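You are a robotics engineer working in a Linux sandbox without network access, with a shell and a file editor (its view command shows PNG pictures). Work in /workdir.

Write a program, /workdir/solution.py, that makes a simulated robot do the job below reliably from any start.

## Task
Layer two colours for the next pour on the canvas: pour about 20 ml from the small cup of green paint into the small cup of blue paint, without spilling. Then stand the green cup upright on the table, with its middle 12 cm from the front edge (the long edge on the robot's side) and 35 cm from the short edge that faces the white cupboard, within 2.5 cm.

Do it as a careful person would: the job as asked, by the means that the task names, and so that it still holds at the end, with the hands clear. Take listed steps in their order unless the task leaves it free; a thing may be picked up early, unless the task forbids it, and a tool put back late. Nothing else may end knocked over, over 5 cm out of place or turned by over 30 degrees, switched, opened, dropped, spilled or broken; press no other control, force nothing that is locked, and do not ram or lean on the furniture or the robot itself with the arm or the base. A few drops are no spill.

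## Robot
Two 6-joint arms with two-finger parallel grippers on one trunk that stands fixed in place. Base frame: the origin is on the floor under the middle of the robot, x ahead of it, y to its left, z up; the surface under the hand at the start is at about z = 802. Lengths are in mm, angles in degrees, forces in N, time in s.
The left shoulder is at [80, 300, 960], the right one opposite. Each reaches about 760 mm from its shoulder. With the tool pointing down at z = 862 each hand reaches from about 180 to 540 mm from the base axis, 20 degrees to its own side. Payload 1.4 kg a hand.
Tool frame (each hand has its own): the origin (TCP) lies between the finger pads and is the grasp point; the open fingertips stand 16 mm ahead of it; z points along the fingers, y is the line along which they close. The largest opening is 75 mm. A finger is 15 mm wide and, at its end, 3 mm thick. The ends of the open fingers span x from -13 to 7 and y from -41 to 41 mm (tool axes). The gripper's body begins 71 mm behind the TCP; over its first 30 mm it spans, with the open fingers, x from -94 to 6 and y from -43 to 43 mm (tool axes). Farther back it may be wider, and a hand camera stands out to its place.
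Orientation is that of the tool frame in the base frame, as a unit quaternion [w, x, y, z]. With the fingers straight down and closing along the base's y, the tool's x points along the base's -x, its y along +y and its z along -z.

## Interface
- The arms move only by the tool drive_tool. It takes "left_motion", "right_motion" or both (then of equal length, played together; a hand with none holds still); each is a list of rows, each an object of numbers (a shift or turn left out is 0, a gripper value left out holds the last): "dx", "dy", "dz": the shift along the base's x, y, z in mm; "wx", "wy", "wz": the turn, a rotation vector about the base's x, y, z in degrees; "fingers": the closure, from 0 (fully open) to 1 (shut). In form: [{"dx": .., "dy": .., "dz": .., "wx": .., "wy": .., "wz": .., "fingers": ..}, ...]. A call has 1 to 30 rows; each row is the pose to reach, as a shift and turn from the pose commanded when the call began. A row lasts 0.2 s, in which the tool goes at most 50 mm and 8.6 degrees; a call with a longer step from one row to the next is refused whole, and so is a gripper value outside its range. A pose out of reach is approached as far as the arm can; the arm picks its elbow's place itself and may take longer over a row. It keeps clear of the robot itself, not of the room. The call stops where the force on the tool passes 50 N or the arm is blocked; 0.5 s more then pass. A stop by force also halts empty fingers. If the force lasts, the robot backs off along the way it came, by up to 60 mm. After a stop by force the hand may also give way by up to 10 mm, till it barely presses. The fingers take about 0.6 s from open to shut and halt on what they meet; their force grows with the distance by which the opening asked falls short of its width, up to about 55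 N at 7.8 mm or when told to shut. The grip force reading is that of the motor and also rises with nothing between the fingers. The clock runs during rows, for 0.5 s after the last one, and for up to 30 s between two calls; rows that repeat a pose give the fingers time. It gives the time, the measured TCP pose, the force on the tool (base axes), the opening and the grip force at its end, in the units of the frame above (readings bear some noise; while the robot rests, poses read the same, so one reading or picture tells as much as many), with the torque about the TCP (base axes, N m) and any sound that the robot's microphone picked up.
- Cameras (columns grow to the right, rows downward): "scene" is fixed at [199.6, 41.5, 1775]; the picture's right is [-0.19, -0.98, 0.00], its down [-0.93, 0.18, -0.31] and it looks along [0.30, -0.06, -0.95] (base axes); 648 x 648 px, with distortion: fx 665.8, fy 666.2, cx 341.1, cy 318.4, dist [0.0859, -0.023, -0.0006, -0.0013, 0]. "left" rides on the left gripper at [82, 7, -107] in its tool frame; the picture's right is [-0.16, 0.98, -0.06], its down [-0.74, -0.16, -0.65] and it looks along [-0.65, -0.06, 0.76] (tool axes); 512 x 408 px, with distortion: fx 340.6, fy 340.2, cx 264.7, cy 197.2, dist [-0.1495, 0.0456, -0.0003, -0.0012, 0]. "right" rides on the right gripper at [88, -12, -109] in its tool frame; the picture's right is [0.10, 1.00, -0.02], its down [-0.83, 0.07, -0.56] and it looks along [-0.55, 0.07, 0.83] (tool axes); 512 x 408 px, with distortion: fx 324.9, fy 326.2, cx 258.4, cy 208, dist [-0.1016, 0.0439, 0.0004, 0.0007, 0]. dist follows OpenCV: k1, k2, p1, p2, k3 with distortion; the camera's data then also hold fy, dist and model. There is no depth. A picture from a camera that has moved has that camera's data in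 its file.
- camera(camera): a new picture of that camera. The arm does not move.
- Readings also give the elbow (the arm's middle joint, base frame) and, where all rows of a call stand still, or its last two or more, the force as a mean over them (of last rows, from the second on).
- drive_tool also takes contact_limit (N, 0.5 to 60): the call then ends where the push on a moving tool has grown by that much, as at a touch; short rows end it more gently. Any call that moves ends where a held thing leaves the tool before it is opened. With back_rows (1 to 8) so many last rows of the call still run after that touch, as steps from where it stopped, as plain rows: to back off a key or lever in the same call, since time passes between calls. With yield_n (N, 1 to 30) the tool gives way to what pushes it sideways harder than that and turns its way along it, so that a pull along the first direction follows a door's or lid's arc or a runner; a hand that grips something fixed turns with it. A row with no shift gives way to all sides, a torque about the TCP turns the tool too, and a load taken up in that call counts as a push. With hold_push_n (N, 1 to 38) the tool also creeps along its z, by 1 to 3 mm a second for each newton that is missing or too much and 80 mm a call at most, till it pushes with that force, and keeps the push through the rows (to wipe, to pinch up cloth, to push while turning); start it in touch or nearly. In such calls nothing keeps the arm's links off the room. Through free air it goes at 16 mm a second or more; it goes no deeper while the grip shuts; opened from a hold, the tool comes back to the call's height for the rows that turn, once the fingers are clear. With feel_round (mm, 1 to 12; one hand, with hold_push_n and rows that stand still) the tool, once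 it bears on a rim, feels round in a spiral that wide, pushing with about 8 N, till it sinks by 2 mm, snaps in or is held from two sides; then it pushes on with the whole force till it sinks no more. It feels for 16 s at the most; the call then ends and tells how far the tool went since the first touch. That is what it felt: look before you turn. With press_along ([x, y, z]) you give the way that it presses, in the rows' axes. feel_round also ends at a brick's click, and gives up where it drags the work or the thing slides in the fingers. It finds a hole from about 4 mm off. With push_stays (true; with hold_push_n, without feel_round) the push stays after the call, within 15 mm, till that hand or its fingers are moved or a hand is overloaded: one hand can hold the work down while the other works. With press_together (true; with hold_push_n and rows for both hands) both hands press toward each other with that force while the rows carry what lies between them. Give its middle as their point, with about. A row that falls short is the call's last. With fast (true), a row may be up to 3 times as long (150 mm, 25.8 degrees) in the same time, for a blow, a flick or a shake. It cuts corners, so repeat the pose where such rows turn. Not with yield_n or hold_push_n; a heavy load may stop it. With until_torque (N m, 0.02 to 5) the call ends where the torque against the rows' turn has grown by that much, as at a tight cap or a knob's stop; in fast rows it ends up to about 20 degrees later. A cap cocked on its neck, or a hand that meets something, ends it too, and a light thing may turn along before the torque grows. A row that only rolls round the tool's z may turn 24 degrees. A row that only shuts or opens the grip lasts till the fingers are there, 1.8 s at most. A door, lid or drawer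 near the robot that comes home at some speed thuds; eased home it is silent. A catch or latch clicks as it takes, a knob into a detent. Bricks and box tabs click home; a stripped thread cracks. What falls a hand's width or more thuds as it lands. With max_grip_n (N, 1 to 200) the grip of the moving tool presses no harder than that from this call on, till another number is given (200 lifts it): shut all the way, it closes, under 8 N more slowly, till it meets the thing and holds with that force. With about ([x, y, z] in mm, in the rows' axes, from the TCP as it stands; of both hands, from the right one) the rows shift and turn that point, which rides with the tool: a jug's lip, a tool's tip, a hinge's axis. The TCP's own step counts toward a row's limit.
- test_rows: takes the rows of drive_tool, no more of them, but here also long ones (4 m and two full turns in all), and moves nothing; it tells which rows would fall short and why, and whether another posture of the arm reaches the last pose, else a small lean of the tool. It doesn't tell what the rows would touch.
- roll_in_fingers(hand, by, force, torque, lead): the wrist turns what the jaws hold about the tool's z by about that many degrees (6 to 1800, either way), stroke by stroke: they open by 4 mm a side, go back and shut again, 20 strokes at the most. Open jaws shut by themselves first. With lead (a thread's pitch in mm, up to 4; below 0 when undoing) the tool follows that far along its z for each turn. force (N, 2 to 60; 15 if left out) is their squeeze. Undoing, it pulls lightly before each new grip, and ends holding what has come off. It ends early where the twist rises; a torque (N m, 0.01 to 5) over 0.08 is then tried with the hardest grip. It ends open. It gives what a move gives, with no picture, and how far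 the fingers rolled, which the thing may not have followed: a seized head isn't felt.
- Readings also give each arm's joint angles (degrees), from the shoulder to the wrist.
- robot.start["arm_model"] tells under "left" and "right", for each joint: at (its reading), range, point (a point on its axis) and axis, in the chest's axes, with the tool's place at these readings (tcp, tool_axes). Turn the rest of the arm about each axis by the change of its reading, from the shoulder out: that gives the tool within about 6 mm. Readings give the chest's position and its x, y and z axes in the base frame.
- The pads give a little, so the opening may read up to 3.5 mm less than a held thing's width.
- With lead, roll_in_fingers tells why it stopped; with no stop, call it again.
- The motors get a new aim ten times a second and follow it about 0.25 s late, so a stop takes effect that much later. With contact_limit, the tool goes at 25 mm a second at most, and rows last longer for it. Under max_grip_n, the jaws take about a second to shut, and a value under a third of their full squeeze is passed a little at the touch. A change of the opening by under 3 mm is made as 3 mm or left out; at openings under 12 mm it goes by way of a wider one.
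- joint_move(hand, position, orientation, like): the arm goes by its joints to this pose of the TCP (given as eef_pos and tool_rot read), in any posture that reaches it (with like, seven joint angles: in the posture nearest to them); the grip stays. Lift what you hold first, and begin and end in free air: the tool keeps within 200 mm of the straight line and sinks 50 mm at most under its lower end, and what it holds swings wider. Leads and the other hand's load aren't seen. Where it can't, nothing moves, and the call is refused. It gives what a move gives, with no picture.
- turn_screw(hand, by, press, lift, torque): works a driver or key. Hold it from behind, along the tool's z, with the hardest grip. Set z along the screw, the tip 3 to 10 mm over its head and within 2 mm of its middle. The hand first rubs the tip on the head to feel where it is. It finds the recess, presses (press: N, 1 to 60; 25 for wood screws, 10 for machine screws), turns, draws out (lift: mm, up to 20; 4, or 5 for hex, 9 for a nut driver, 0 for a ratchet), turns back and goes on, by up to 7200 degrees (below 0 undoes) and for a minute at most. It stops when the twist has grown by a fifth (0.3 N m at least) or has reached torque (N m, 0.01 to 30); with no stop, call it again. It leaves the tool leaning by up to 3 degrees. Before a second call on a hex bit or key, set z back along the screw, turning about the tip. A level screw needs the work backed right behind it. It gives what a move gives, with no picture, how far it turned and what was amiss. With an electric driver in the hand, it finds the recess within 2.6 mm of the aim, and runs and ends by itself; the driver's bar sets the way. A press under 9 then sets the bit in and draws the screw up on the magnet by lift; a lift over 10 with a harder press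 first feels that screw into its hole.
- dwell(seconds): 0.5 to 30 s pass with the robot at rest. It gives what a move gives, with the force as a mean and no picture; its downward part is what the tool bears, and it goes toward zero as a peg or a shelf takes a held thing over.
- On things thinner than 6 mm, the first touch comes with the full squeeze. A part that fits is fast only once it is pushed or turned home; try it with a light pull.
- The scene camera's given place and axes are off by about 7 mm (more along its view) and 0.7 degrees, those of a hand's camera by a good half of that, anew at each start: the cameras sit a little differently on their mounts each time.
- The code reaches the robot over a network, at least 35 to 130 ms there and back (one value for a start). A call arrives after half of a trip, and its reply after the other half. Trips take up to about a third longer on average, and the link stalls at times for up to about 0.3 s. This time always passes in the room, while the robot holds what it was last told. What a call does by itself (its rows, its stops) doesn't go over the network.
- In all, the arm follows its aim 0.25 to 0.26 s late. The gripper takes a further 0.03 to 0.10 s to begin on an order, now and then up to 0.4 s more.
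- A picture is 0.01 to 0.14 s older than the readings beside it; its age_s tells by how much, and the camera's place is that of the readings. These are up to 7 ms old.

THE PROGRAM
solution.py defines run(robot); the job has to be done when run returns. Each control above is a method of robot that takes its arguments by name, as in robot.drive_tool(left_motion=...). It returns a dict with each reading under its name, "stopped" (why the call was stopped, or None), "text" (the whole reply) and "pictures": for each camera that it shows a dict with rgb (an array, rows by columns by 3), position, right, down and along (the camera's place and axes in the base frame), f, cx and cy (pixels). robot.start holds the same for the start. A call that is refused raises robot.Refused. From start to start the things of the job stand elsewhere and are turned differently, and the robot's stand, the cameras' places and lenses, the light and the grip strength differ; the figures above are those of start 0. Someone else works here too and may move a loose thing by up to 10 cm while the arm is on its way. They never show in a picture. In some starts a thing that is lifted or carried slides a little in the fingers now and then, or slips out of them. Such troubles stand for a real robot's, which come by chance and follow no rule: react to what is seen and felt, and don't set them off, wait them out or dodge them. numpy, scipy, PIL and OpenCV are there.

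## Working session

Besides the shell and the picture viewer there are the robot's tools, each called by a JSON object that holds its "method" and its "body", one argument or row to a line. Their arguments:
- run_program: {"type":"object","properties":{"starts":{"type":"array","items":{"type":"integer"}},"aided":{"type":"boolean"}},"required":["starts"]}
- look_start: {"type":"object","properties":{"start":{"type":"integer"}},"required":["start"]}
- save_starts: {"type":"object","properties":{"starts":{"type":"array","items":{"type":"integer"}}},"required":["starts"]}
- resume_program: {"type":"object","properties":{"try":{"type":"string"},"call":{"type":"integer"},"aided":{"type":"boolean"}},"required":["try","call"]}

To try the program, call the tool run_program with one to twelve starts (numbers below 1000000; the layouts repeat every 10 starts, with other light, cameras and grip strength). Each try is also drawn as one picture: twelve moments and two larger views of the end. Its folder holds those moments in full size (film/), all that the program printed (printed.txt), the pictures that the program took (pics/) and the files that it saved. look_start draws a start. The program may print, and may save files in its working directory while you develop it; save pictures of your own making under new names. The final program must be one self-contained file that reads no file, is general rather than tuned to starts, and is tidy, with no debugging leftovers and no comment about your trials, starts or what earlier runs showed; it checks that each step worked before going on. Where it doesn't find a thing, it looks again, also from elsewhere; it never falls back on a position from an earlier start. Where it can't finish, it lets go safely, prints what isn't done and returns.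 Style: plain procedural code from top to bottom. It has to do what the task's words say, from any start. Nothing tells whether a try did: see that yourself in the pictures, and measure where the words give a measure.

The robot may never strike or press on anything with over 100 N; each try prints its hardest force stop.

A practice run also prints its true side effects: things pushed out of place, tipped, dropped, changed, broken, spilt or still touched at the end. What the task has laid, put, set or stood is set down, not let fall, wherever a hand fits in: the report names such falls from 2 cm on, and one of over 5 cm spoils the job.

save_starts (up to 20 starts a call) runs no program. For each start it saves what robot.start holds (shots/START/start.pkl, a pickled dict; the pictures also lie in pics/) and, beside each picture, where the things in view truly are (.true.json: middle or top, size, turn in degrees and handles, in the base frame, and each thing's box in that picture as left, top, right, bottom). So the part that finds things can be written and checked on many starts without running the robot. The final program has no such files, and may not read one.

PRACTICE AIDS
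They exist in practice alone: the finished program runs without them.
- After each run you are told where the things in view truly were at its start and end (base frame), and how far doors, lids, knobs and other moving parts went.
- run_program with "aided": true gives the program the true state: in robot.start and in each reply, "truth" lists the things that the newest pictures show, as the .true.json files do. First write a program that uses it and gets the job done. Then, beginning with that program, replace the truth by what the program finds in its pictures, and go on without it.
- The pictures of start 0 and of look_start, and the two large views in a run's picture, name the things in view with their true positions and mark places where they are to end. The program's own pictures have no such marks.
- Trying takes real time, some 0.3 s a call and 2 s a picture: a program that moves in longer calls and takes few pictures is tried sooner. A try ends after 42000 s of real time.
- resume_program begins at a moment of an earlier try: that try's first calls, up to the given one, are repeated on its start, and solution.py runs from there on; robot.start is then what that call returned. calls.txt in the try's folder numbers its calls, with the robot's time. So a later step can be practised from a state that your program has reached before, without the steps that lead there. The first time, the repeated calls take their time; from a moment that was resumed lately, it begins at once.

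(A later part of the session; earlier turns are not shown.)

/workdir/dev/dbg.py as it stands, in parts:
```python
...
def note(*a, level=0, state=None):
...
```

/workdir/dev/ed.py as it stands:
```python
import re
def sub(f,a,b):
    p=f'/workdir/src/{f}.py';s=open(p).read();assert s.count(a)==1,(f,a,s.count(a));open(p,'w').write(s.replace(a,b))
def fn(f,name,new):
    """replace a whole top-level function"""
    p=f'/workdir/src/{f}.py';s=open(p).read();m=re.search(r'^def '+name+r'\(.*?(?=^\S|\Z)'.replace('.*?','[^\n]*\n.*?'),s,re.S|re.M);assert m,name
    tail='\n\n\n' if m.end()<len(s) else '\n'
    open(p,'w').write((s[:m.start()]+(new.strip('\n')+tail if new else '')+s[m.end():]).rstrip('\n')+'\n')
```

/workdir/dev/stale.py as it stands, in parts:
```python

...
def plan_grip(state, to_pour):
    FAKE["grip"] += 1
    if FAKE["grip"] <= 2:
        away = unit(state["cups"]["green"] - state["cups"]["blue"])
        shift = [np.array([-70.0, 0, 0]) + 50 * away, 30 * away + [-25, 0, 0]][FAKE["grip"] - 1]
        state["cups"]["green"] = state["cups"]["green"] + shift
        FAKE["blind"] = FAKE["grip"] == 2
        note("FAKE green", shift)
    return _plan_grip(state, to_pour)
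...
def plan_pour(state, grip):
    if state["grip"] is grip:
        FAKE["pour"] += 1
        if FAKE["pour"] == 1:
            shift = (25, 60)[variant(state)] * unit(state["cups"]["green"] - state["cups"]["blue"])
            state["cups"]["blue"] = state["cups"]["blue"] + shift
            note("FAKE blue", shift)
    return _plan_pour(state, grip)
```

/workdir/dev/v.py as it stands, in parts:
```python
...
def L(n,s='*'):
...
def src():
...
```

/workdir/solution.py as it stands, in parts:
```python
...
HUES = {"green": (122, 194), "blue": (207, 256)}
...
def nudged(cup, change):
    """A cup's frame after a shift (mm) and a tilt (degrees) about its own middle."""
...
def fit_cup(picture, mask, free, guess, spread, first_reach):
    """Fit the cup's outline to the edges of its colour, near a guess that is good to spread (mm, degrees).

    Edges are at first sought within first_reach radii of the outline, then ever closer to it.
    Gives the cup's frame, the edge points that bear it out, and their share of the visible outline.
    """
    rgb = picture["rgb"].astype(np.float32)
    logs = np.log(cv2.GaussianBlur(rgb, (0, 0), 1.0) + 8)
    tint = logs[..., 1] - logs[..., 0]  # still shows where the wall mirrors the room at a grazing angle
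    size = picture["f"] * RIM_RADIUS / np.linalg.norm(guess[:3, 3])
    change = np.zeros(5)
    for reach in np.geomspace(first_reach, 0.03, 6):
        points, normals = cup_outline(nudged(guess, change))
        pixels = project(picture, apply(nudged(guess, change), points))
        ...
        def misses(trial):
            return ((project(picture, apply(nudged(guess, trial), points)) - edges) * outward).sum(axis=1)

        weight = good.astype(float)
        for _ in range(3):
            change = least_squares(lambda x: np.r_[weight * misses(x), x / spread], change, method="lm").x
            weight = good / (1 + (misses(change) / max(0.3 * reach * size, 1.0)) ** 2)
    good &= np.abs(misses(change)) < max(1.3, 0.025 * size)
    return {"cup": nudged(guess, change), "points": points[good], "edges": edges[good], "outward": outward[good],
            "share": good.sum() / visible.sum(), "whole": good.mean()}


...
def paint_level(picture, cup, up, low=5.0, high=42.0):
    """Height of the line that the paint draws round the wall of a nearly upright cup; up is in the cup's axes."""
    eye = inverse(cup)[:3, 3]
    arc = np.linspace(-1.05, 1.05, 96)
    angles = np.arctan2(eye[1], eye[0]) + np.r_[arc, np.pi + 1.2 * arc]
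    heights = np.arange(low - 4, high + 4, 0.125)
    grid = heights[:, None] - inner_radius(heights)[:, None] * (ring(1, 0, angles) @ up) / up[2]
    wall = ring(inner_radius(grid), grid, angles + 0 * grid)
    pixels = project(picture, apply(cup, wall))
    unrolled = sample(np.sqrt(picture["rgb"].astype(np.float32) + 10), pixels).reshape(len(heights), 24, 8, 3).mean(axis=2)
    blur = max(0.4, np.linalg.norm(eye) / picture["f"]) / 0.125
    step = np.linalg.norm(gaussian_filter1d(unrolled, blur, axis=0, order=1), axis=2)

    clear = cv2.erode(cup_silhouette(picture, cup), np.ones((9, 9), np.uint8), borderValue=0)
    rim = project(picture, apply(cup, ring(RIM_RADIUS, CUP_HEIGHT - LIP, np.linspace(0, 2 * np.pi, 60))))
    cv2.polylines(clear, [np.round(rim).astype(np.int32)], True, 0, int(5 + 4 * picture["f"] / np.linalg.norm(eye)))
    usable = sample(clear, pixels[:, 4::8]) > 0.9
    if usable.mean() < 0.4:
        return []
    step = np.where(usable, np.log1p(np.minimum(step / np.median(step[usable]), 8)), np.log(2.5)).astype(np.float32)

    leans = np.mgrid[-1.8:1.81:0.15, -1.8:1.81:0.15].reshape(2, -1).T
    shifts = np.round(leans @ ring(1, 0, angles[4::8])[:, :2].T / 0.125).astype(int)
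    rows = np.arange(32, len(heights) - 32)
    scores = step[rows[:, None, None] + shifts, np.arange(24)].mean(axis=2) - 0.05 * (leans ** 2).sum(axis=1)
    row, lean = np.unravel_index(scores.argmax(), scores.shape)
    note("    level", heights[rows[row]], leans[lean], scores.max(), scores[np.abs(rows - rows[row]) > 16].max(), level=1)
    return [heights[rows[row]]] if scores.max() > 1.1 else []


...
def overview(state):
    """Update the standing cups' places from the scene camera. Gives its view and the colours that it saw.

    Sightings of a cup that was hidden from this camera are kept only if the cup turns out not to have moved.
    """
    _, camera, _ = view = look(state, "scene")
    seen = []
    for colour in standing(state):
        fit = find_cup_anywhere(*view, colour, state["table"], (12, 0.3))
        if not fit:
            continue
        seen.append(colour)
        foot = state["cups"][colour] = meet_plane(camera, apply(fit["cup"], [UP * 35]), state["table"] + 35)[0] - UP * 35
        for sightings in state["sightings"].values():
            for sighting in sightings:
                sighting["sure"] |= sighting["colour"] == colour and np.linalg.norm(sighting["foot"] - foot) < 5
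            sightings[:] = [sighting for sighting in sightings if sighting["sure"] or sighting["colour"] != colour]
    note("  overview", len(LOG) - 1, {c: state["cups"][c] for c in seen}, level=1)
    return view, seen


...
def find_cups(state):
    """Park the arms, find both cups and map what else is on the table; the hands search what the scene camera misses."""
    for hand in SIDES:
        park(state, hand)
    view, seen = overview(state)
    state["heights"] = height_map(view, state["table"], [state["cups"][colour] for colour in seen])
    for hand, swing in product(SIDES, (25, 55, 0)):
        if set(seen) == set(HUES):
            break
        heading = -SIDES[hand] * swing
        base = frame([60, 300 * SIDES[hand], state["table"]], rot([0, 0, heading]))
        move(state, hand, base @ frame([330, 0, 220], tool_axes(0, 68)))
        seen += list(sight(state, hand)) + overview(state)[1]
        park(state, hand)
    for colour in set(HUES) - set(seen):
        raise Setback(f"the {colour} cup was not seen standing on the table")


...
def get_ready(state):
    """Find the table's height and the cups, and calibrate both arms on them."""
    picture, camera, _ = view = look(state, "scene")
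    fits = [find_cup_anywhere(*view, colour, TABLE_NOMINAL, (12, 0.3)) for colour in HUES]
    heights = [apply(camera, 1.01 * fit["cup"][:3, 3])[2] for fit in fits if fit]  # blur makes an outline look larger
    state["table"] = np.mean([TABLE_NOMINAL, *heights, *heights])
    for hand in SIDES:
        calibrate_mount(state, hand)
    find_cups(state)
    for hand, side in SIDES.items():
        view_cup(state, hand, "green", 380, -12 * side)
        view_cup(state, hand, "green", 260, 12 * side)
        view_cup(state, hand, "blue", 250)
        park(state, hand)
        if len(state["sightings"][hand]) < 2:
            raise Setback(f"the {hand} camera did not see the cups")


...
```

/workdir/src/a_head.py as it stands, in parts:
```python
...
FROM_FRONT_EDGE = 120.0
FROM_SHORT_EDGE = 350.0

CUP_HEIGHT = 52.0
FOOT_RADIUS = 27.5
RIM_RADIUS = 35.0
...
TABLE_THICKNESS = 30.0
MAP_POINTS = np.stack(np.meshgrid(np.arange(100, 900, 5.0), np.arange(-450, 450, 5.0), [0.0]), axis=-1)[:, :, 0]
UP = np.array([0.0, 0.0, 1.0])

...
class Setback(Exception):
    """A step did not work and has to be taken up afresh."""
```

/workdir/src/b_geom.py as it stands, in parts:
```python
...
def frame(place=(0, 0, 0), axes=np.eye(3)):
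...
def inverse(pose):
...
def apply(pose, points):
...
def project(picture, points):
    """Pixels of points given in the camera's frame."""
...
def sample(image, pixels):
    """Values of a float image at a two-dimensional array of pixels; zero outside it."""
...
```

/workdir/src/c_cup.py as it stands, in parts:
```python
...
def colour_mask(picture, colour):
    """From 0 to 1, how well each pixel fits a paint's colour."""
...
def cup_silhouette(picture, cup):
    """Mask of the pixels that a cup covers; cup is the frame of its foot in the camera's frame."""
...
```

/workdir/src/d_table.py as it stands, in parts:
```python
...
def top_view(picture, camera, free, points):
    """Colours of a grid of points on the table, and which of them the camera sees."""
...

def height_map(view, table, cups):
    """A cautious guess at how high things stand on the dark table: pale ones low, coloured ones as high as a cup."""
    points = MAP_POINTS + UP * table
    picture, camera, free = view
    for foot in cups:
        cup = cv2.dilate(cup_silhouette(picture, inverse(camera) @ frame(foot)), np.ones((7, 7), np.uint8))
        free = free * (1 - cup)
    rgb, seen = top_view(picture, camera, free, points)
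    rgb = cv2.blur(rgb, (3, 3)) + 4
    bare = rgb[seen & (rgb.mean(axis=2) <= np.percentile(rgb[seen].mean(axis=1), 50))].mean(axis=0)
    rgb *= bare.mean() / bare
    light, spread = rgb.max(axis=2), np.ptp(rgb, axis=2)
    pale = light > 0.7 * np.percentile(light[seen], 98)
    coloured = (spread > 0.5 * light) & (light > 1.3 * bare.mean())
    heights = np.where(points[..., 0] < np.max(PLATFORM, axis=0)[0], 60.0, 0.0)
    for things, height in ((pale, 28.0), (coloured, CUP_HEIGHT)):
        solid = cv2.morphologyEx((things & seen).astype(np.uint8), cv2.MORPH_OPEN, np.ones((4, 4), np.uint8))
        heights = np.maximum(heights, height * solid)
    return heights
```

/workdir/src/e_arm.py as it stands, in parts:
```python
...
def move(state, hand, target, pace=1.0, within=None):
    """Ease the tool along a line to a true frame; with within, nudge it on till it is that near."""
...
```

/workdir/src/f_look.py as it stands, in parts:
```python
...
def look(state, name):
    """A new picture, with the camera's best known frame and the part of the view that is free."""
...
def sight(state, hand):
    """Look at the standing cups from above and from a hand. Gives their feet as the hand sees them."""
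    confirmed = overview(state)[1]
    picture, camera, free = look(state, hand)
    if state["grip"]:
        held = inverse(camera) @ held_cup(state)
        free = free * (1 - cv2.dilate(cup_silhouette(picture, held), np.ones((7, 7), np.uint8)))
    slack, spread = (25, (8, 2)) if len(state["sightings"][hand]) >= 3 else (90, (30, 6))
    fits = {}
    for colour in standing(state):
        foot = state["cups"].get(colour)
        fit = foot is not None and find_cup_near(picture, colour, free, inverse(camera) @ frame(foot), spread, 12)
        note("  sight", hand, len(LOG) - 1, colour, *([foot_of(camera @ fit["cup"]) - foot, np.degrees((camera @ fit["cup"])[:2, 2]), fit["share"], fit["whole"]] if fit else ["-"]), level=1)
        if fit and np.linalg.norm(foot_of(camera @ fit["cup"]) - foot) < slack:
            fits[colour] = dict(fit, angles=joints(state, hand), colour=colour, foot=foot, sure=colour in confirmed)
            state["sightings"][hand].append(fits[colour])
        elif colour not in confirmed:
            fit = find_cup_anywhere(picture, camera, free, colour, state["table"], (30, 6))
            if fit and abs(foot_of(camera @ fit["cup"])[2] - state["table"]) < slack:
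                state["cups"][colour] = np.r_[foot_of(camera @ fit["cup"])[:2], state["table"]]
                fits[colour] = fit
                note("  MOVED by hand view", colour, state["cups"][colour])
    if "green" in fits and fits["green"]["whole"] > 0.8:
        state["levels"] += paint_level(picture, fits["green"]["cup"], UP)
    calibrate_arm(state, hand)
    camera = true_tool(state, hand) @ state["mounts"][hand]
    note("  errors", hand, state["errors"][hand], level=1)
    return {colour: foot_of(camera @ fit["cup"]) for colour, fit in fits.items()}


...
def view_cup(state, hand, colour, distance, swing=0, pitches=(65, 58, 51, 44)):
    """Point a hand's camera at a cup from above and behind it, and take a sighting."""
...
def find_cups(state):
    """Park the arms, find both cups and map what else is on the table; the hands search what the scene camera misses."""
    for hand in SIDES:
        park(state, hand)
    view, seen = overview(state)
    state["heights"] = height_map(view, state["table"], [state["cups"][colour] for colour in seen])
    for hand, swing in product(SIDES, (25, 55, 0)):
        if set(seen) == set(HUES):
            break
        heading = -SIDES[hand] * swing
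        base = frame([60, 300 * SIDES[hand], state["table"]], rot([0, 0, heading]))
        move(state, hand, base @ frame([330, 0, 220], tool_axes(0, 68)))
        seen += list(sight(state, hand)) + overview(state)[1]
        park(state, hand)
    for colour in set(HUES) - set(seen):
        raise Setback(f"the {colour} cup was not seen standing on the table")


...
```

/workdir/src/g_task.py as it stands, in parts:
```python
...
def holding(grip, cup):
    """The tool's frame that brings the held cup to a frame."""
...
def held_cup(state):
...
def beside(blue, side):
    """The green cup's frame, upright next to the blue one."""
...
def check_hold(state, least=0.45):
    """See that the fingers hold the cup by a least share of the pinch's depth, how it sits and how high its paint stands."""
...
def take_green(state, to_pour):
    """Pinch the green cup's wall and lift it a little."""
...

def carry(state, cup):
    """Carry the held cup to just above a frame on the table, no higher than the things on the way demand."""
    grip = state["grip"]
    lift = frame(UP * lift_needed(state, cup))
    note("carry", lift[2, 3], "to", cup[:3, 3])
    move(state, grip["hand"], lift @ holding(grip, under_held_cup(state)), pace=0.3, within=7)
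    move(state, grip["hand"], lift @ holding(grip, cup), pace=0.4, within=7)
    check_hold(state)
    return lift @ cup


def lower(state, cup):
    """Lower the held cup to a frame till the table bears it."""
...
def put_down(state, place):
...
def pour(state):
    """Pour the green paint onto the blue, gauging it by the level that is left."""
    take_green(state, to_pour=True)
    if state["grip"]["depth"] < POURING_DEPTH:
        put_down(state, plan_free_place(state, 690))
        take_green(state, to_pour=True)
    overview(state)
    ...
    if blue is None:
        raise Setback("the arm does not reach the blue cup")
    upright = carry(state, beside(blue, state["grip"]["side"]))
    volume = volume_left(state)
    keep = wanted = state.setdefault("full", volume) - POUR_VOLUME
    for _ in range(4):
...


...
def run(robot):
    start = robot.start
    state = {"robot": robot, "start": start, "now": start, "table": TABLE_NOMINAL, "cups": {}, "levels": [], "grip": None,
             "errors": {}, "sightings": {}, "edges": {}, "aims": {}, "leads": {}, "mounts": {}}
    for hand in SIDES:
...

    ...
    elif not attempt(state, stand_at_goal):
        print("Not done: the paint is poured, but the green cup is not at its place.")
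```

```bash
cd /workdir && grep -v '^2|' runs/023_start32/out.txt | sed -n '/STEP pour/,$p' | grep -v errors | cut -c1-230; cat dev/v.py; cat dev/mont.py
```

```text
0|STEP pour 63.80
1|  overview 27 {'blue': array([536.4,  63.5, 801.2]), 'green': array([706.2, -60.8, 801.2])}
0|FAKE green [-29.7 -29.5   0. ]
0|plan right -1 45 18 cost 0.07 room 45.42 [14.2 62.  49.9 20.2 82.6  1.1]
1|  overview 28 {'blue': array([536.4,  63.5, 801.2])}
1|  sight right 29 blue -
1|  sight right 29 green [30.4 27.2  1.4] [1.  0.7] 0.98 0.98
0|  MOVED by hand view green [707.  -63.  801.2]
1|    level 21.00 [0.7 0.3] 1.63 1.50
0|SETBACK the green cup is not where it was
0|STEP pour 80.40
1|  overview 30 {'blue': array([536.4,  63.5, 801.2]), 'green': array([706.2, -60.8, 801.2])}
0|FAKE green [ -0.8 -17.7   0. ]
0|plan right -1 41 17 cost 2.32 room 36.01 [16.3 65.4 45.7 16.3 91.9  9.7]
1|  overview 31 {'blue': array([536.4,  63.5, 801.2]), 'green': array([706.2, -60.6, 801.2])}
1|  sight right 32 blue -
1|  sight right 32 green [ 2.2 -2.4  1. ] [0.6 0.3] 0.95 0.95
1|    level 20.62 [ 0.1 -0.5] 1.92 1.19
0|SETBACK the green cup is not where it was
0|STEP pour 101.60
1|  overview 33 {'blue': array([536.4,  63.5, 801.2]), 'green': array([706.2, -60.8, 801.2])}
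0|plan right -1 37 16 cost 2.68 room 26.50 [17.7 63.7 51.2  8.7 92.5  9.7]
1|  overview 34 {'blue': array([536.4,  63.5, 801.2])}
1|  sight right 35 blue -
1|  sight right 35 green [ 0.1 -0.5  1.9] [ 0.5 -0. ] 0.98 0.98
1|    level 19.88 [-0.3  0.1] 1.70 1.43
1|  aim [ 0.1 -0.4  1.1]
1|  overview 36 {'blue': array([536.4,  63.5, 801.2]), 'green': array([706.2, -60.5, 801.2])}
1|  sight right 37 blue -
1|  sight right 37 green [ 0.8 -0.4  0.1] [0.  0.3] 0.87 0.87
1|    level 20.50 [-0.3 -0.2] 1.81 1.26
1|  aim [ 0.5 -0.2  0.2]
1|  down [ 0.3 -0.1  1.7] [ 0.2 -0.1  0. ] 50.70 ('TRUE', [702.0, -64.0, 823.0], 0, [797.0, 849.0])
1|  hold 38 4.70 [ 8.2 -0.5 -3. ] [ 1.3 -2.   0. ] 0.93 at [714.8 -60.2 802.5] 2.80 ('TRUE', [709.0, -65.0, 824.0], 2, [796.0, 852.0])
1|    level 20.75 [ 0.4 -0. ] 2.11 1.39
1|  hold 39 4.70 [0.8 0.  0.1] [-0.3  0.6 -0. ] 0.94 at [710.  -60.3 824.8] 2.58 ('TRUE', [703.0, -67.0, 844.0], 2, [816.0, 872.0])
1|    level 20.38 [0.3 0.4] 1.81 1.21
1|  overview 40 {'blue': array([536.4,  63.5, 801.2])}
0|FAKE blue [ 20.2 -14.7   0. ]
0|carry 22.00 to [612.9 -31.4 801.2]
1|  hold 41 4.70 [ 1.9  0.9 -1. ] [ 0.7 -0.7  0. ] 0.90 at [613.8 -30.3 819.3] 0.61 ('TRUE', [609.0, -41.0, 840.0], 0, [813.0, 867.0])
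1|    level 21.12 [ 0.3 -0. ] 2.17 1.40
0|levels [20.1 20.1 20.2 21.4 20.1 19.9 21.8 21.  20.6 19.9 20.5 20.8 20.4 21.1] 48.06
1|  hold 42 4.70 [-1.1 -0.6  0.1] [-0.4 -0.  -0. ] 0.87 at [593.4  -6.9 882.4] 38.03 ('TRUE', [581.0, -2.0, 897.0], 38, [849.0, 944.0])
1|  overview 43 {}
1|  sight right 44 blue [-21.8  16.9   4.1] [0.  0.3] 0.98 0.38
1|  overview 45 {}
1|  sight left 46 blue [-20.1  12.1  -0.4] [ 0.4 -0.4] 0.99 0.99
0|tipped 47 asked 59.72 got 59.63 keep 28.06 ('TRUE', [576.0, 11.0, 896.0], 59, [845.0, 946.0])
0|drained 48
0|drained 49
1|  hold 50 3.50 [ 1.8  0.9 -2.6] [ 0.6 -0.8  0. ] 0.87 at [612.3 -29.6 864.3] 1.07 ('TRUE', [607.0, -36.0, 886.0], 1, [859.0, 913.0])
1|    level 12.50 [0.1 0.6] 1.72 1.17
1|  hold 51 3.50 [-0.3  0.   0.3] [-0.3  0.3 -0. ] 0.78 at [613.2 -32.1 824.8] 0.75 ('TRUE', [609.0, -41.0, 847.0], 0, [820.0, 873.0])
1|    level 12.12 [0.1 0.3] 1.75 1.22
1|  hold 52 3.50 [-0.1 -0.1  0. ] [-0.1 -0.1  0. ] 0.73 at [611.7 -33.1 828.6] 1.18 ('TRUE', [609.0, -41.0, 849.0], 1, [823.0, 876.0])
1|  hold 53 3.50 [-0.5 -0.2  0.1] [-0.3  0.1 -0. ] 0.76 at [612.5 -32.8 834.7] 1.47 ('TRUE', [609.0, -41.0, 855.0], 1, [828.0, 882.0])
1|    level 12.12 [-0.3  0.1] 1.83 1.19
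0|levels [12.5 12.1 12.1] 26.33
0|POURED 21.73
0|STEP stand_at_goal 199.40
0|carry 22.00 to [ 415.7 -213.3  801.2]
1|  hold 54 2.30 [ 0.4  1.4 -4.1] [ 1.2  1.2 -0. ] 0.73 at [ 416.9 -211.   822.2] 1.26 ('TRUE', [412.0, -216.0, 843.0], 1, [816.0, 870.0])
0|SETBACK the green cup hangs too low in the fingers
0|carry 22.00 to [ 416.9 -211.   801.2]
1|  hold 55 2.30 [ 0.6 -0.3 -0.3] [-1.1 -0.1 -0. ] 0.78 at [ 416.  -209.3  822.4] 0.59 ('TRUE', [410.0, -216.0, 843.0], 1, [816.0, 870.0])
0|SETBACK (safe) the green cup hangs too low in the fingers
1|  lower 5 [4.9 0.9 0.5] [-0.8, -0.5, 2.5]
1|  rest [5.1 0.9 1.1] ('TRUE', [416.0, -214.0, 824.0], 2, [796.0, 851.0])
0|STEP stand_at_goal 227.90
1|  overview 56 {'blue': array([536.5,  63.6, 801.2]), 'green': array([ 414. , -191.6,  801.2])}
0|plan left 1 45 18 cost 0.00 room 50.88 [48.1 53.  65.9 18.3 79.8  3.7]
1|  overview 57 {'blue': array([536.5,  63.6, 801.2])}
1|  sight left 58 blue -
1|  sight left 58 green [ -0.9 -11.   -0.5] [0.  0.3] 0.97 0.97
1|    level 12.25 [-0.3 -0. ] 1.52 1.11
1|  aim [-0.1 -1.4  0.5]
1|  overview 59 {'blue': array([536.5,  63.6, 801.2])}
1|  sight left 60 blue -
1|  sight left 60 green [ 3.5 -0.2  1.9] [-0.  -0.1] 0.97 0.68
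1|  aim [ 2.1 -0.7  1.4]
1|  down [-0.3  0.9  1.4] [-0.2 -0.2 -0. ] 66.20 ('TRUE', [411.0, -197.0, 823.0], 0, [797.0, 849.0])
1|  hold 61 4.70 [ 3.   2.  -1.3] [-0.3  0.3  0. ] 0.85 at [ 419.3 -193.   801.9] 0.63 ('TRUE', [415.0, -198.0, 823.0], 0, [797.0, 850.0])
1|    level 12.75 [-0.3  0.1] 1.99 1.20
1|  hold 62 4.70 [-0.3  0.2  0.1] [0.1 0.1 0. ] 0.91 at [ 414.9 -185.8  815.4] 0.79 ('TRUE', [410.0, -191.0, 836.0], 1, [809.0, 863.0])
1|    level 12.75 [-0.3  0.3] 1.98 1.25
0|carry 22.00 to [ 415.7 -213.3  801.2]
1|  hold 63 4.70 [ 0.3 -0.2 -0. ] [0.2 0.3 0. ] 0.91 at [ 417.9 -212.2  824.3] 0.65 ('TRUE', [416.0, -215.0, 845.0], 0, [818.0, 871.0])
1|    level 12.62 [-0.2 -0. ] 1.96 1.20
1|  lower 5 [ 1.6 -1.7  1.8] [0.6, -1.2, 1.6]
1|  rest [ 2.  -2.1  1.9] ('TRUE', [415.0, -219.0, 824.0], 1, [796.0, 851.0])
1|  overview 64 {'blue': array([536.5,  63.6, 801.2])}
1|  sight left 65 blue -
1|  sight left 65 green [-0.2 -0.   2.4] [ 0.3 -0.2] 0.98 0.88
1|    level 12.88 [ 0.1 -0.2] 1.32 1.06
1|  overview 66 {'blue': array([536.5,  63.6, 801.2]), 'green': array([ 418.4, -213.9,  801.2])}
0|PLACED [ 2.8 -0.6  0. ]
0|DEVBLUE 67
1|  overview 67 {'green': array([ 418.4, -213.8,  801.2])}
1|  sight left 68 blue [ 0.2 -0.7 -2.7] [0.3 0.2] 0.98 0.98
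1|  sight left 68 green -
1|  overview 69 {'green': array([ 418.4, -213.9,  801.2])}
1|  sight left 70 blue [ 0.7 -0.5 -0.3] [ 0.1 -0. ] 0.97 0.97
1|  sight left 70 green -
0|END 291.60 71 93
"""usage: v.py RUN START indices(a,b or a-b) ncols [scale]  -> v/l.png"""
import sys,glob;sys.path.insert(0,'/workdir/dev')
from mont import *
def L(n,s='*'):
    r=pickle.load(open(glob.glob(f'/workdir/runs/{int(n):03d}_start{s}/log.pkl')[0],'rb'))
    for e in r[0]:
        if e['picture']['rgb'].ndim<3: e['picture']['rgb']=cv2.imdecode(e['picture']['rgb'],-1);e['free']=cv2.imdecode(e['free'],-1).astype(np.float32)
    return r
def src():
    g={}
    for f in sorted(glob.glob('/workdir/src/*.py')): exec(compile(open(f).read(),f,'exec'),g)
    g['note']=lambda *a,**k:None;g['LOG']=[];g['tr']=lambda *a:None
    return g
np.set_printoptions(precision=1,suppress=True,linewidth=200)
if __name__=='__main__':
    log=L(sys.argv[1],sys.argv[2])[0];ids=[]
    for t in sys.argv[3].split(','):
        a=list(map(int,t.split('-')));ids+=range(a[0],min(a[-1]+1,len(log)))
    sc=float(sys.argv[5]) if len(sys.argv)>5 else 1;ims=[]
    for i in ids:
        e=log[i];im=e['picture']['rgb']
        im=cv2.resize(im,(408,408),interpolation=cv2.INTER_AREA) if e['name']=='scene' else im[::-1,::-1]
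        im=cv2.resize(im,None,fx=sc,fy=sc,interpolation=cv2.INTER_AREA if sc<1 else cv2.INTER_CUBIC);cv2.putText(im,f"{i}{e['name'][0]}",(3,18),0,.6,(255,255,0),2);ims.append(im)
    save('/workdir/v/l.png',grid(ims,int(sys.argv[4])))
import pickle,cv2,numpy as np,sys
def load(s): return pickle.load(open(f'/workdir/shots/{s}/start.pkl','rb'))
def grid(ims,n):
    h=max(i.shape[0] for i in ims);w=max(i.shape[1] for i in ims)
    ims=[np.pad(i,((0,h-i.shape[0]),(0,w-i.shape[1]),(0,0))) for i in ims]
    while len(ims)%n: ims.append(np.zeros_like(ims[0]))
    return np.vstack([np.hstack(ims[i:i+n]) for i in range(0,len(ims),n)])
def save(p,im): cv2.imwrite(p,np.ascontiguousarray(im[:,:,::-1]))
if __name__=='__main__':
    for k,ss in enumerate([range(0,6),range(6,12)]):
        ims=[]
        for s in ss:
            im=load(s)['pictures']['scene']['rgb'].copy()
            cv2.putText(im,str(s),(10,640),0,1,(255,255,0),2);ims.append(im)
        save(f'v/m{k}.png',grid(ims,3))
```

View /workdir/runs/023_start32/film.png

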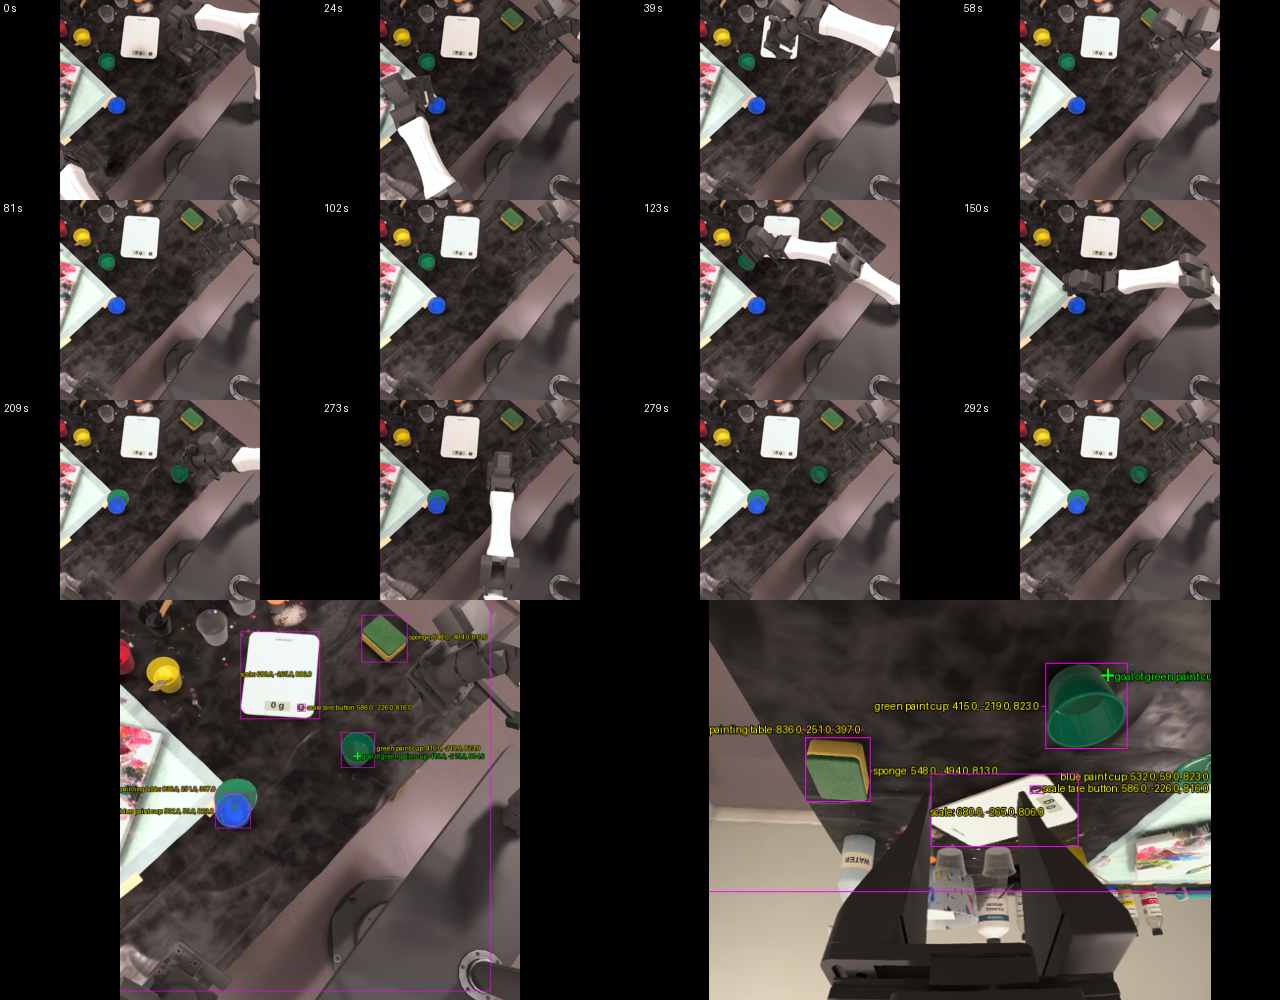

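```bash
cd /workdir && for d in runs/018_* runs/022_* runs/023_*; do echo "$d: $(grep -v '^2|' $d/out.txt | grep -B4 '^0|tipped\|SETBACK the blue' | grep 'sight\|MOVED' | cut -c4-90 | tr '\n' ';')"; done; for d in runs/018_* runs/022_*; do grep -v '^2|' $d/out.txt | grep -B1 '^0|carry' | grep overview | cut -c1-60; done
```

```text
runs/018_start11:  sight right 46 blue [0.  6.2 4.5] [0.4 0.2] 0.99 0.85;
runs/018_start12:  sight right 41 blue [-1.3  2.1  4.4] [0.5 0.1] 0.97 0.31;
runs/018_start13:  sight right 38 blue [1.2 2.4 2.9] [0.1 1.1] 0.93 0.38;
runs/018_start15:  sight left 43 blue [-1.7 -2.5  0.9] [ 1.  -0.1] 0.99 0.99;
runs/018_start17:  sight left 48 blue [-4.2 -4.  -2.2] [1.  0.4] 0.99 0.99;
runs/018_start18:  sight left 51 blue [-1.8  2.1 -1.9] [ 0.7 -1.4] 1.00 1.00;
runs/022_start10:  sight right 38 blue [-1.   1.3  2.2] [ 0.3 -0.4] 0.97 0.31;
runs/022_start14:  sight left 38 blue [2.1 4.2 0.5] [-0.1  0.2] 1.00 0.32;
runs/022_start16:  sight right 38 blue [0.5 0.2 2.8] [-0.3  0.5] 0.96 0.42;
runs/022_start19:  sight right 46 blue [-0.3  1.3  1.9] [-0.3  0.1] 1.00 0.35;
runs/022_start21:  sight right 46 blue [-0.1  5.6  4.1] [0.2 0.5] 1.00 0.35;
runs/022_start27:  sight left 40 blue [-1.4 -1.4 -0.5] [ 0.6 -0.4] 0.98 0.98;
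runs/022_start29:  sight right 46 blue [-1.   1.3  2.6] [0.3 0.6] 1.00 0.54;
runs/022_start31:  sight right 54 blue [-4.5  3.1  3.2] [-0.1 -0.7] 1.00 0.60;
runs/023_start32:  sight left 46 blue [-20.1  12.1  -0.4] [ 0.4 -0.4] 0.99 0.99;
runs/023_start33:  MOVED by hand view blue [517.2  65.  794.1]; sight right 64 blue [-0.1  1.2  3. ] [ 0.5 -0.5] 0.93 0.36;
runs/023_start35:  sight left 49 blue [-1.3 -2.5  1.9] [1.  0.1] 0.99 0.99; sight right 64 blue [-0.9  2.6  4. ] [ 0.2 -0.1] 1.00 0.32;
runs/023_start36:  MOVED by hand view blue [518.2 115.6 806.8]; sight right 56 blue [0.3 1.8 4.1] [0.3 1.4] 0.98 0.46;
1|  overview 42 {'blue': array([504.1, 127.9, 811.2])}
1|  overview 37 {'blue': array([526.3,  63.3, 799. ])}
1|  overview 34 {'blue': array([525. ,  54.4, 795. ])}
1|  overview 37 {'blue': array([494.7,  44.7, 810.9])}
1|  overview 42 {'blue': array([508.5, 124.1, 794.6])}
1|  overview 37 {'blue': array([421.3,  79.4, 800.5])}
1|  overview 45 {'blue': array([421.3,  79.4, 800.5])}
1|  overview 34 {'blue': array([476.2,  73. , 801.7])}
1|  overview 34 {'blue': array([564.8, 125.7, 791.1])}
1|  overview 34 {'blue': array([511.7, 107. , 808.8])}
1|  overview 42 {'blue': array([478. , 119.9, 812. ])}
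1|  overview 42 {'blue': array([492.2, 118.4, 808.6])}
1|  overview 34 {'blue': array([533. , 136.1, 804.5])}
1|  overview 42 {'blue': array([485. , 130.1, 800.8])}
1|  overview 50 {'blue': array([477.2, 129. , 799.1])}
```

```bash
cd /workdir && cat > /tmp/e1.py <<'EOF'
import sys;sys.path.insert(0,'/workdir/dev')
from ed import *
sub('f_look','''    """Look at the standing cups from above and from a hand. Gives their feet as the hand sees them."""
''','''    """Look at the standing cups from above and from a hand. Gives their feet as the hand sees them.

    A small miss is put down to the arm, a larger one to the cup having moved. A hand that only watches for
    the other one allows itself little, as correcting its own errors would not help the hand that pours.
    """
''')
sub('f_look','''    fits = {}
''','''    own_miss = 9 if state["grip"] and state["grip"]["hand"] != hand else slack
    fits = {}
''')
sub('f_look','''- foot) < slack:''','''- foot) < own_miss:''')

sub('d_table','''def height_map(view, table, cups):
    """A cautious guess at how high things stand on the dark table: pale ones low, coloured ones as high as a cup."""
    points = MAP_POINTS + UP * table
    picture, camera, free = view
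    for foot in cups:
        cup = cv2.dilate(cup_silhouette(picture, inverse(camera) @ frame(foot)), np.ones((7, 7), np.uint8))
        free = free * (1 - cup)
    rgb, seen = top_view(picture, camera, free, points)
''','''def without_cups(view, cups):
    """A view in which the cups at these frames count as hidden."""
    picture, camera, free = view
    for cup in cups:
        free = free * (1 - cv2.dilate(cup_silhouette(picture, inverse(camera) @ cup), np.ones((7, 7), np.uint8)))
    return picture, camera, free


def green_map(view, table):
    """Where on the table a view shows the green paint's colour."""
    picture, camera, free = view
    pixels = project(picture, apply(inverse(camera), MAP_POINTS + UP * table))
    return sample(colour_mask(picture, "green") * free, pixels) > 0.8


def height_map(view, table):
    """A cautious guess at how high things stand on the dark table: pale ones low, coloured ones as high as a cup."""
    points = MAP_POINTS + UP * table
    rgb, seen = top_view(*view, points)
''')
sub('f_look','''    picture, camera, free = look(state, hand)
    if state["grip"]:
        held = inverse(camera) @ held_cup(state)
        free = free * (1 - cv2.dilate(cup_silhouette(picture, held), np.ones((7, 7), np.uint8)))
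''','''    picture, camera, free = without_cups(look(state, hand), [held_cup(state)] if state["grip"] else [])
''')
sub('f_look','''    state["heights"] = height_map(view, state["table"], [state["cups"][colour] for colour in seen])
''','''    rest = without_cups(view, [frame(state["cups"][colour]) for colour in seen])
    state["heights"] = height_map(rest, state["table"])
    state["stains"].append(green_map(rest, state["table"]))
''')
sub('g_task','''    move(state, grip["hand"], lift @ holding(grip, cup), pace=0.4, within=7)
    check_hold(state)
''','''    move(state, grip["hand"], lift @ holding(grip, cup), pace=0.4, within=7)
''')
sub('g_task','''    carry(state, cup)
    lower(state, cup)
''','''    carry(state, cup)
    check_hold(state, least=0)
    lower(state, cup)
''')
sub('g_task','''    upright = carry(state, beside(blue, state["grip"]["side"]))
''','''    upright = carry(state, beside(blue, state["grip"]["side"]))
    check_hold(state)
''')
fn('g_task','stand_at_goal','''
def miss_of_goal(state):
    """How far from its place the green cup is seen to stand, with the arms parked."""
    find_cups(state)
    note("PLACED", state["cups"]["green"] - state["goal"])
    return np.linalg.norm(state["cups"]["green"] - state["goal"])


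def stand_at_goal(state):
    """Stand the green cup at its place, and see that it is there."""
    if not state["grip"] and miss_of_goal(state) > NEAR_ENOUGH:
        take_green(state, to_pour=False)
    if state["grip"]:
        hand = state["grip"]["hand"]
        put_down(state, state["goal"])
        view_cup(state, hand, "green", 240)
    miss = miss_of_goal(state)
    if miss > NEAR_ENOUGH:
        raise Setback(f"the green cup stands {miss:.0f} mm from its place")
    print(f"The green cup stands {miss:.0f} mm from its place.")


def spilt_area(state):
    """Square millimetres of table round the blue cup that have turned green since the first look."""
    before = cv2.dilate(state["stains"][0].astype(np.uint8), np.ones((5, 5), np.uint8)) > 0
    near = np.linalg.norm(MAP_POINTS[..., :2] - state["cups"]["blue"][:2], axis=-1) < 4 * RIM_RADIUS
    return MAP_STEP ** 2 * np.sum(state["stains"][-1] & ~before & near)
''')
sub('a_head','''FROM_SHORT_EDGE = 350.0
''','''FROM_SHORT_EDGE = 350.0
NEAR_ENOUGH = 12.0  # half the tolerance; the other half is left for finding the edges
PUDDLE_AREA = 300.0
''')
sub('a_head','''MAP_POINTS = np.stack(np.meshgrid(np.arange(100, 900, 5.0), np.arange(-450, 450, 5.0), [0.0]), axis=-1)[:, :, 0]
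''','''MAP_STEP = 5.0
MAP_POINTS = np.stack(np.meshgrid(np.arange(100, 900, MAP_STEP), np.arange(-450, 450, MAP_STEP), [0.0]), axis=-1)[:, :, 0]
''')
sub('g_task','''"cups": {}, "levels": [], "grip": None,
             "errors": {},''','''"cups": {}, "levels": [], "stains": [],
             "grip": None, "errors": {},''')
sub('g_task','''        print("Not done: the paint is poured, but the green cup is not at its place.")''','''        print("Not done: the paint is poured, but the green cup is not at its place.")
    elif spilt_area(state) > PUDDLE_AREA:
        print("Not done as asked: there is green paint on the table beside the blue cup.")''')
EOF
python3 /tmp/e1.py && cat > dev/t11.py <<'EOF'
import sys;sys.path.insert(0,'/workdir/dev')
from v import *
globals().update(src())
for r in sys.argv[1:]:
  for d in sorted(glob.glob(f'/workdir/runs/{int(r):03d}_start*')):
    s=d.split('start')[-1];log,_,_,st=L(r,s)
    ids=[i for i,e in enumerate(log) if e['name']=='scene']
    import re;last=int(re.findall(r'DEVBLUE (\d+)',open(d+'/out.txt').read())[0])-1
    S=dict(stains=[],cups=st['cups'])
    for i,c in ((ids[1],log[ids[2]]['cups']),(last,st['cups'])):
        e=log[i];S['stains'].append(green_map(without_cups((e['picture'],e['camera'],e['free']),[frame(f) for f in c.values()]),st['table']))
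    print(r,s,spilt_area(S),end=' | ')
EOF
python3 dev/t11.py 18 22 23; grep -n "height_map" dev/*.py
```

```text
18 11 0.0 | 18 12 0.0 | 18 13 0.0 | 18 15 0.0 | 18 17 0.0 | 18 18 0.0 | 22 10 0.0 | 22 14 0.0 | 22 16 0.0 | 22 19 0.0 | 22 21 0.0 | 22 27 0.0 | 22 29 0.0 | 22 31 0.0 | 23 32 3050.0 | 23 33 0.0 | 23 35 0.0 | 23 36 0.0 | dev/t10.py:3:    state=mk(s);T=truth(s);view,seen=overview(state);state['heights']=height_map(view,802,list(state['cups'].values()))
dev/t8.py:14:    H=height_map(view,802,list(state['cups'].values()))
```

```bash
cd /workdir && sed -i 's/shift = (25, 60)\[variant(state)\]/shift = (25, 16)[variant(state)]/; s/if FAKE\["grip"\] <= 2:/if FAKE["grip"] <= 0:/' dev/stale.py && cat src/[a-z]_*.py dev/dbg.py dev/stale.py > solution.py && python3 -m py_compile solution.py
cat > dev/final.sh <<'EOF'
cd /workdir && cat src/[a-z]_*.py | grep -v '^ *note(' > solution.py && python3 -m py_compile solution.py && (python3 -m pyflakes solution.py || true) && wc solution.py
EOF
```

```text
(no output)
```

{"method": "run_program", "body": {
  "starts": [32,37,38,34],
  "aided": true
}}

```text
start 32: the program ran to its end; ended at 272 s after 152 calls; force stops 0; side effects: none; picture: runs/024_start32/film.png
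truly, at the start (base frame, mm): green paint cup middle [702.0, -64.0, 823.0], turned -54.0 degrees; blue paint cup middle [532.0, 59.0, 823.0], turned 57.0 degrees; painting table middle [836.0, 251.0, 397.0], turned -95.0 degrees; scale tare button middle [586.0, -226.0, 816.0], slid to -0.0 (shut 0.0, open 2.0); sponge middle [548.0, -494.0, 813.0]; scale middle [680.0, -265.0, 806.0], turned -145.0 degrees; orange pot lid middle [813.0, -408.0, 839.0], turned to -0.0 degrees (shut 0.0, open 130.0); orange-lidded pot middle [814.0, -407.0, 817.0], turned -66.0 degrees
truly, at the end (base frame, mm): green paint cup middle [419.0, -214.0, 823.0], turned -72.0 degrees; blue paint cup middle [532.0, 59.0, 823.0], turned 57.0 degrees; painting table middle [836.0, 251.0, 397.0], turned -95.0 degrees; sponge middle [548.0, -494.0, 813.0]; scale tare button middle [586.0, -226.0, 816.0], slid to -0.0 (shut 0.0, open 2.0); scale middle [680.0, -265.0, 806.0], turned -145.0 degrees
truly, parts that move: scale tare button slides from 0 (shut) to 2 (open) mm: -0 at the start, -0 to -0 on the way, -0 at the end; orange pot lid turns from 0 (shut) to 130 (open) degrees: -0 at the start, -0 to -0 on the way, -0 at the end; spray bottle trigger turns from 0 (shut) to 20 (open) degrees: -0 at the start, -0 to -0 on the way, -0 at the end
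Setback: the blue cup is not where it was.
Poured about 20 ml.
The green cup stands 7 mm from its place.

start 37: the program ran to its end; ended at 287 s after 160 calls; force stops 0; side effects: none; picture: runs/024_start37/film.png
truly, at the start (base frame, mm): green paint cup middle [713.0, -13.0, 822.0], turned 104.0 degrees; blue paint cup middle [523.0, 127.0, 822.0], turned -17.0 degrees; painting table middle [792.0, 314.0, 396.0], turned -93.0 degrees; scale tare button middle [560.0, -152.0, 815.0], slid to -0.0 (shut 0.0, open 2.0); sponge middle [591.0, -419.0, 812.0]; scale middle [655.0, -189.0, 805.0], turned -144.0 degrees; water spray bottle middle [751.0, -448.0, 901.0], turned -120.0 degrees; spray bottle trigger middle [766.0, -423.0, 963.0], turned to -0.0 degrees (shut 0.0, open 20.0); orange pot lid middle [828.0, -384.0, 838.0], turned to -0.0 degrees (shut 0.0, open 130.0); orange-lidded pot middle [830.0, -385.0, 816.0], turned -123.0 degrees
truly, at the end (base frame, mm): green paint cup middle [394.0, -163.0, 822.0], turned 119.0 degrees; blue paint cup middle [523.0, 127.0, 822.0], turned -17.0 degrees; painting table middle [792.0, 314.0, 396.0], turned -93.0 degrees; sponge middle [591.0, -419.0, 812.0]; scale tare button middle [560.0, -152.0, 815.0], slid to -0.0 (shut 0.0, open 2.0); scale middle [655.0, -189.0, 805.0], turned -144.0 degrees; spray bottle trigger middle [766.0, -423.0, 963.0], turned to -0.0 degrees (shut 0.0, open 20.0); water spray bottle middle [751.0, -448.0, 901.0], turned -120.0 degrees
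truly, parts that move: scale tare button slides from 0 (shut) to 2 (open) mm: -0 at the start, -0 to -0 on the way, -0 at the end; spray bottle trigger turns from 0 (shut) to 20 (open) degrees: -0 at the start, -0 to -0 on the way, -0 at the end; orange pot lid turns from 0 (shut) to 130 (open) degrees: -0 at the start, -0 to -0 on the way, -0 at the end
Setback: the blue cup is not where it was.
Poured about 20 ml.
The green cup stands 8 mm from its place.

start 38: the program ran to its end; ended at 307 s after 170 calls; force stops 0; side effects: none; picture: runs/024_start38/film.png
truly, at the start (base frame, mm): green paint cup middle [714.0, -39.0, 823.0], turned -97.0 degrees; blue paint cup middle [441.0, 71.0, 823.0], turned 46.0 degrees; painting table middle [784.0, 287.0, 397.0], turned -93.0 degrees; scale tare button middle [566.0, -303.0, 816.0], slid to -0.0 (shut 0.0, open 2.0); sponge middle [529.0, -463.0, 813.0]; scale middle [620.0, -216.0, 806.0], turned -64.0 degrees; water spray bottle middle [769.0, -468.0, 902.0], turned -142.0 degrees; wet canvas middle [823.0, 261.0, 814.0], turned -97.0 degrees
truly, at the end (base frame, mm): green paint cup middle [381.0, -185.0, 823.0], turned -88.0 degrees; blue paint cup middle [441.0, 71.0, 823.0], turned 46.0 degrees; painting table middle [784.0, 287.0, 397.0], turned -93.0 degrees; scale tare button middle [566.0, -303.0, 816.0], slid to -0.0 (shut 0.0, open 2.0); sponge middle [529.0, -463.0, 813.0]; scale middle [620.0, -216.0, 806.0], turned -64.0 degrees
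truly, parts that move: scale tare button slides from 0 (shut) to 2 (open) mm: -0 at the start, -0 to -0 on the way, -0 at the end; spray bottle trigger turns from 0 (shut) to 20 (open) degrees: -0 at the start, -0 to -0 on the way, -0 at the end; orange pot lid turns from 0 (shut) to 130 (open) degrees: -0 at the start, -0 to -0 on the way, -0 at the end
Setback: the green cup hangs too low in the fingers.
Setback: the blue cup is not where it was.
Poured about 20 ml.
The green cup stands 5 mm from its place.

start 34: the program ran to its end; ended at 279 s after 157 calls; force stops 0; side effects: none; picture: runs/024_start34/film.png
truly, at the start (base frame, mm): green paint cup middle [696.0, 99.0, 826.0], turned -23.0 degrees; blue paint cup middle [568.0, 147.0, 826.0], turned -140.0 degrees; painting table middle [809.0, 433.0, 400.0], turned -86.0 degrees; scale tare button middle [648.0, -245.0, 819.0], slid to -0.0 (shut 0.0, open 2.0); sponge middle [657.0, -341.0, 816.0]; scale middle [703.0, -158.0, 809.0], turned -65.0 degrees; spray bottle trigger middle [823.0, -332.0, 967.0], turned to -0.0 degrees (shut 0.0, open 20.0); water spray bottle middle [826.0, -361.0, 905.0], turned -83.0 degrees
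truly, at the end (base frame, mm): green paint cup middle [469.0, -94.0, 826.0], turned -7.0 degrees; blue paint cup middle [568.0, 147.0, 826.0], turned -140.0 degrees; painting table middle [809.0, 433.0, 400.0], turned -86.0 degrees; scale tare button middle [648.0, -245.0, 819.0], slid to -0.0 (shut 0.0, open 2.0); sponge middle [657.0, -341.0, 816.0]
truly, parts that move: scale tare button slides from 0 (shut) to 2 (open) mm: -0 at the start, -0 to -0 on the way, -0 at the end; spray bottle trigger turns from 0 (shut) to 20 (open) degrees: -0 at the start, -0 to -0 on the way, -0 at the end; orange pot lid turns from 0 (shut) to 130 (open) degrees: -0 at the start, -0 to -0 on the way, -0 at the end
Setback: the blue cup is not where it was.
Poured about 21 ml.
The green cup stands 3 mm from its place.
```

```bash
cd /workdir && python3 - <<'EOF'
import sys;sys.path.insert(0,'/workdir/dev')
from ed import *
sub('f_look','''    for colour in set(HUES) - set(seen):
        raise Setback(f"the {colour} cup was not seen standing on the table")
''','''    missing = set(HUES) - set(seen)
    if missing:
        raise Setback(f"the {missing.pop()} cup was not seen standing on the table")
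''')
EOF
sh dev/final.sh; grep -n "note\|LOG\|tr(\|truth\|open(" solution.py; awk 'length>125' solution.py | wc -l
python3 - <<'EOF'
import ast,re
s=open('/workdir/solution.py').read();t=ast.parse(s)
names=[n.name for n in t.body if isinstance(n,(ast.FunctionDef,ast.ClassDef))]+[x.id for n in t.body if isinstance(n,ast.Assign) for x in n.targets]
print('unused',[n for n in names if len(re.findall(r'\b'+n+r'\b',s))<2])
for f in t.body:
    if isinstance(f,ast.FunctionDef):
        st={n.id for n in ast.walk(f) if isinstance(n,ast.Name) and isinstance(n.ctx,ast.Store)}|{a.arg for a in f.args.args}
        ld={n.id for n in ast.walk(f) if isinstance(n,ast.Name) and isinstance(n.ctx,ast.Load)}
        if st-ld-{'_'}: print(f.name,st-ld)
for k in set(re.findall(r'"(\w+)":',s)):
    if len(re.findall('"'+k+'"',s))<2: print('key',k)
EOF
```

```text
 1230  7329 58769 solution.py
3
unused []
paint_level {'lean'}
get_ready {'_', 'picture'}
key fingers
key points
key left
key _motion
key outward
python3.13: No module named pyflakes
```

```bash
cd /workdir && grep -n '"points"\|"edges"\|"outward"' solution.py; awk 'length>125 {print FNR": "$0}' solution.py; python3 - <<'EOF'
import sys;sys.path.insert(0,'/workdir/dev')
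from ed import *
sub('c_cup','''    row, lean = np.unravel_index(scores.argmax(), scores.shape)
    note("    level", heights[rows[row]], leans[lean], scores.max(), scores[np.abs(rows - rows[row]) > 16].max(), level=1)
''','''    row = scores.max(axis=1).argmax()
    note("    level", heights[rows[row]], scores.max(), scores[np.abs(rows - rows[row]) > 16].max(), level=1)
''')
sub('c_cup','''    return {"cup": nudged(guess, change), "points": points[good], "edges": edges[good], "outward": outward[good],
            "share": good.sum() / visible.sum(), "whole": good.mean()}
''','''    return {"cup": nudged(guess, change), "share": good.sum() / visible.sum(), "whole": good.mean()}
''')
sub('c_cup','''    Gives the cup's frame, the edge points that bear it out, and their share of the visible outline.
''','''    Gives the cup's frame, and the shares of the visible and of the whole outline that the edges bear out.
''')
sub('g_task','''    picture, camera, _ = view = look(state, "scene")
    fits''','''    _, camera, _ = view = look(state, "scene")
    fits''')
EOF
sh dev/final.sh
```

```text
277:    return {"cup": nudged(guess, change), "points": points[good], "edges": edges[good], "outward": outward[good],
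671:    for edge in state["edges"][hand]:
689:        if state["edges"][hand]:
1067:    state["edges"]["right"] = agreeing
1215:             "grip": None, "errors": {}, "sightings": {}, "edges": {}, "aims": {}, "leads": {}, "mounts": {}}
1221:        state["sightings"][hand], state["edges"][hand] = [], []
616:                   apply(tool, fingers), apply(tool, np.r_[state["mounts"][hand][:3, 3] + 28 * ball, [0, 0, -140] + 20 * ball])]
628:     return picture, true_tool(state, name) @ mount, clear_of_hand(picture, inverse(mount), state["now"][name + "_finger_gap"])
926:             cost = (np.linalg.norm(place - here) / 10 + max(50 - spare, 0) / 5 + lift_needed(state, facings(state, hand, place)[0])
 1229  7323 58659 solution.py
python3.13: No module named pyflakes
```

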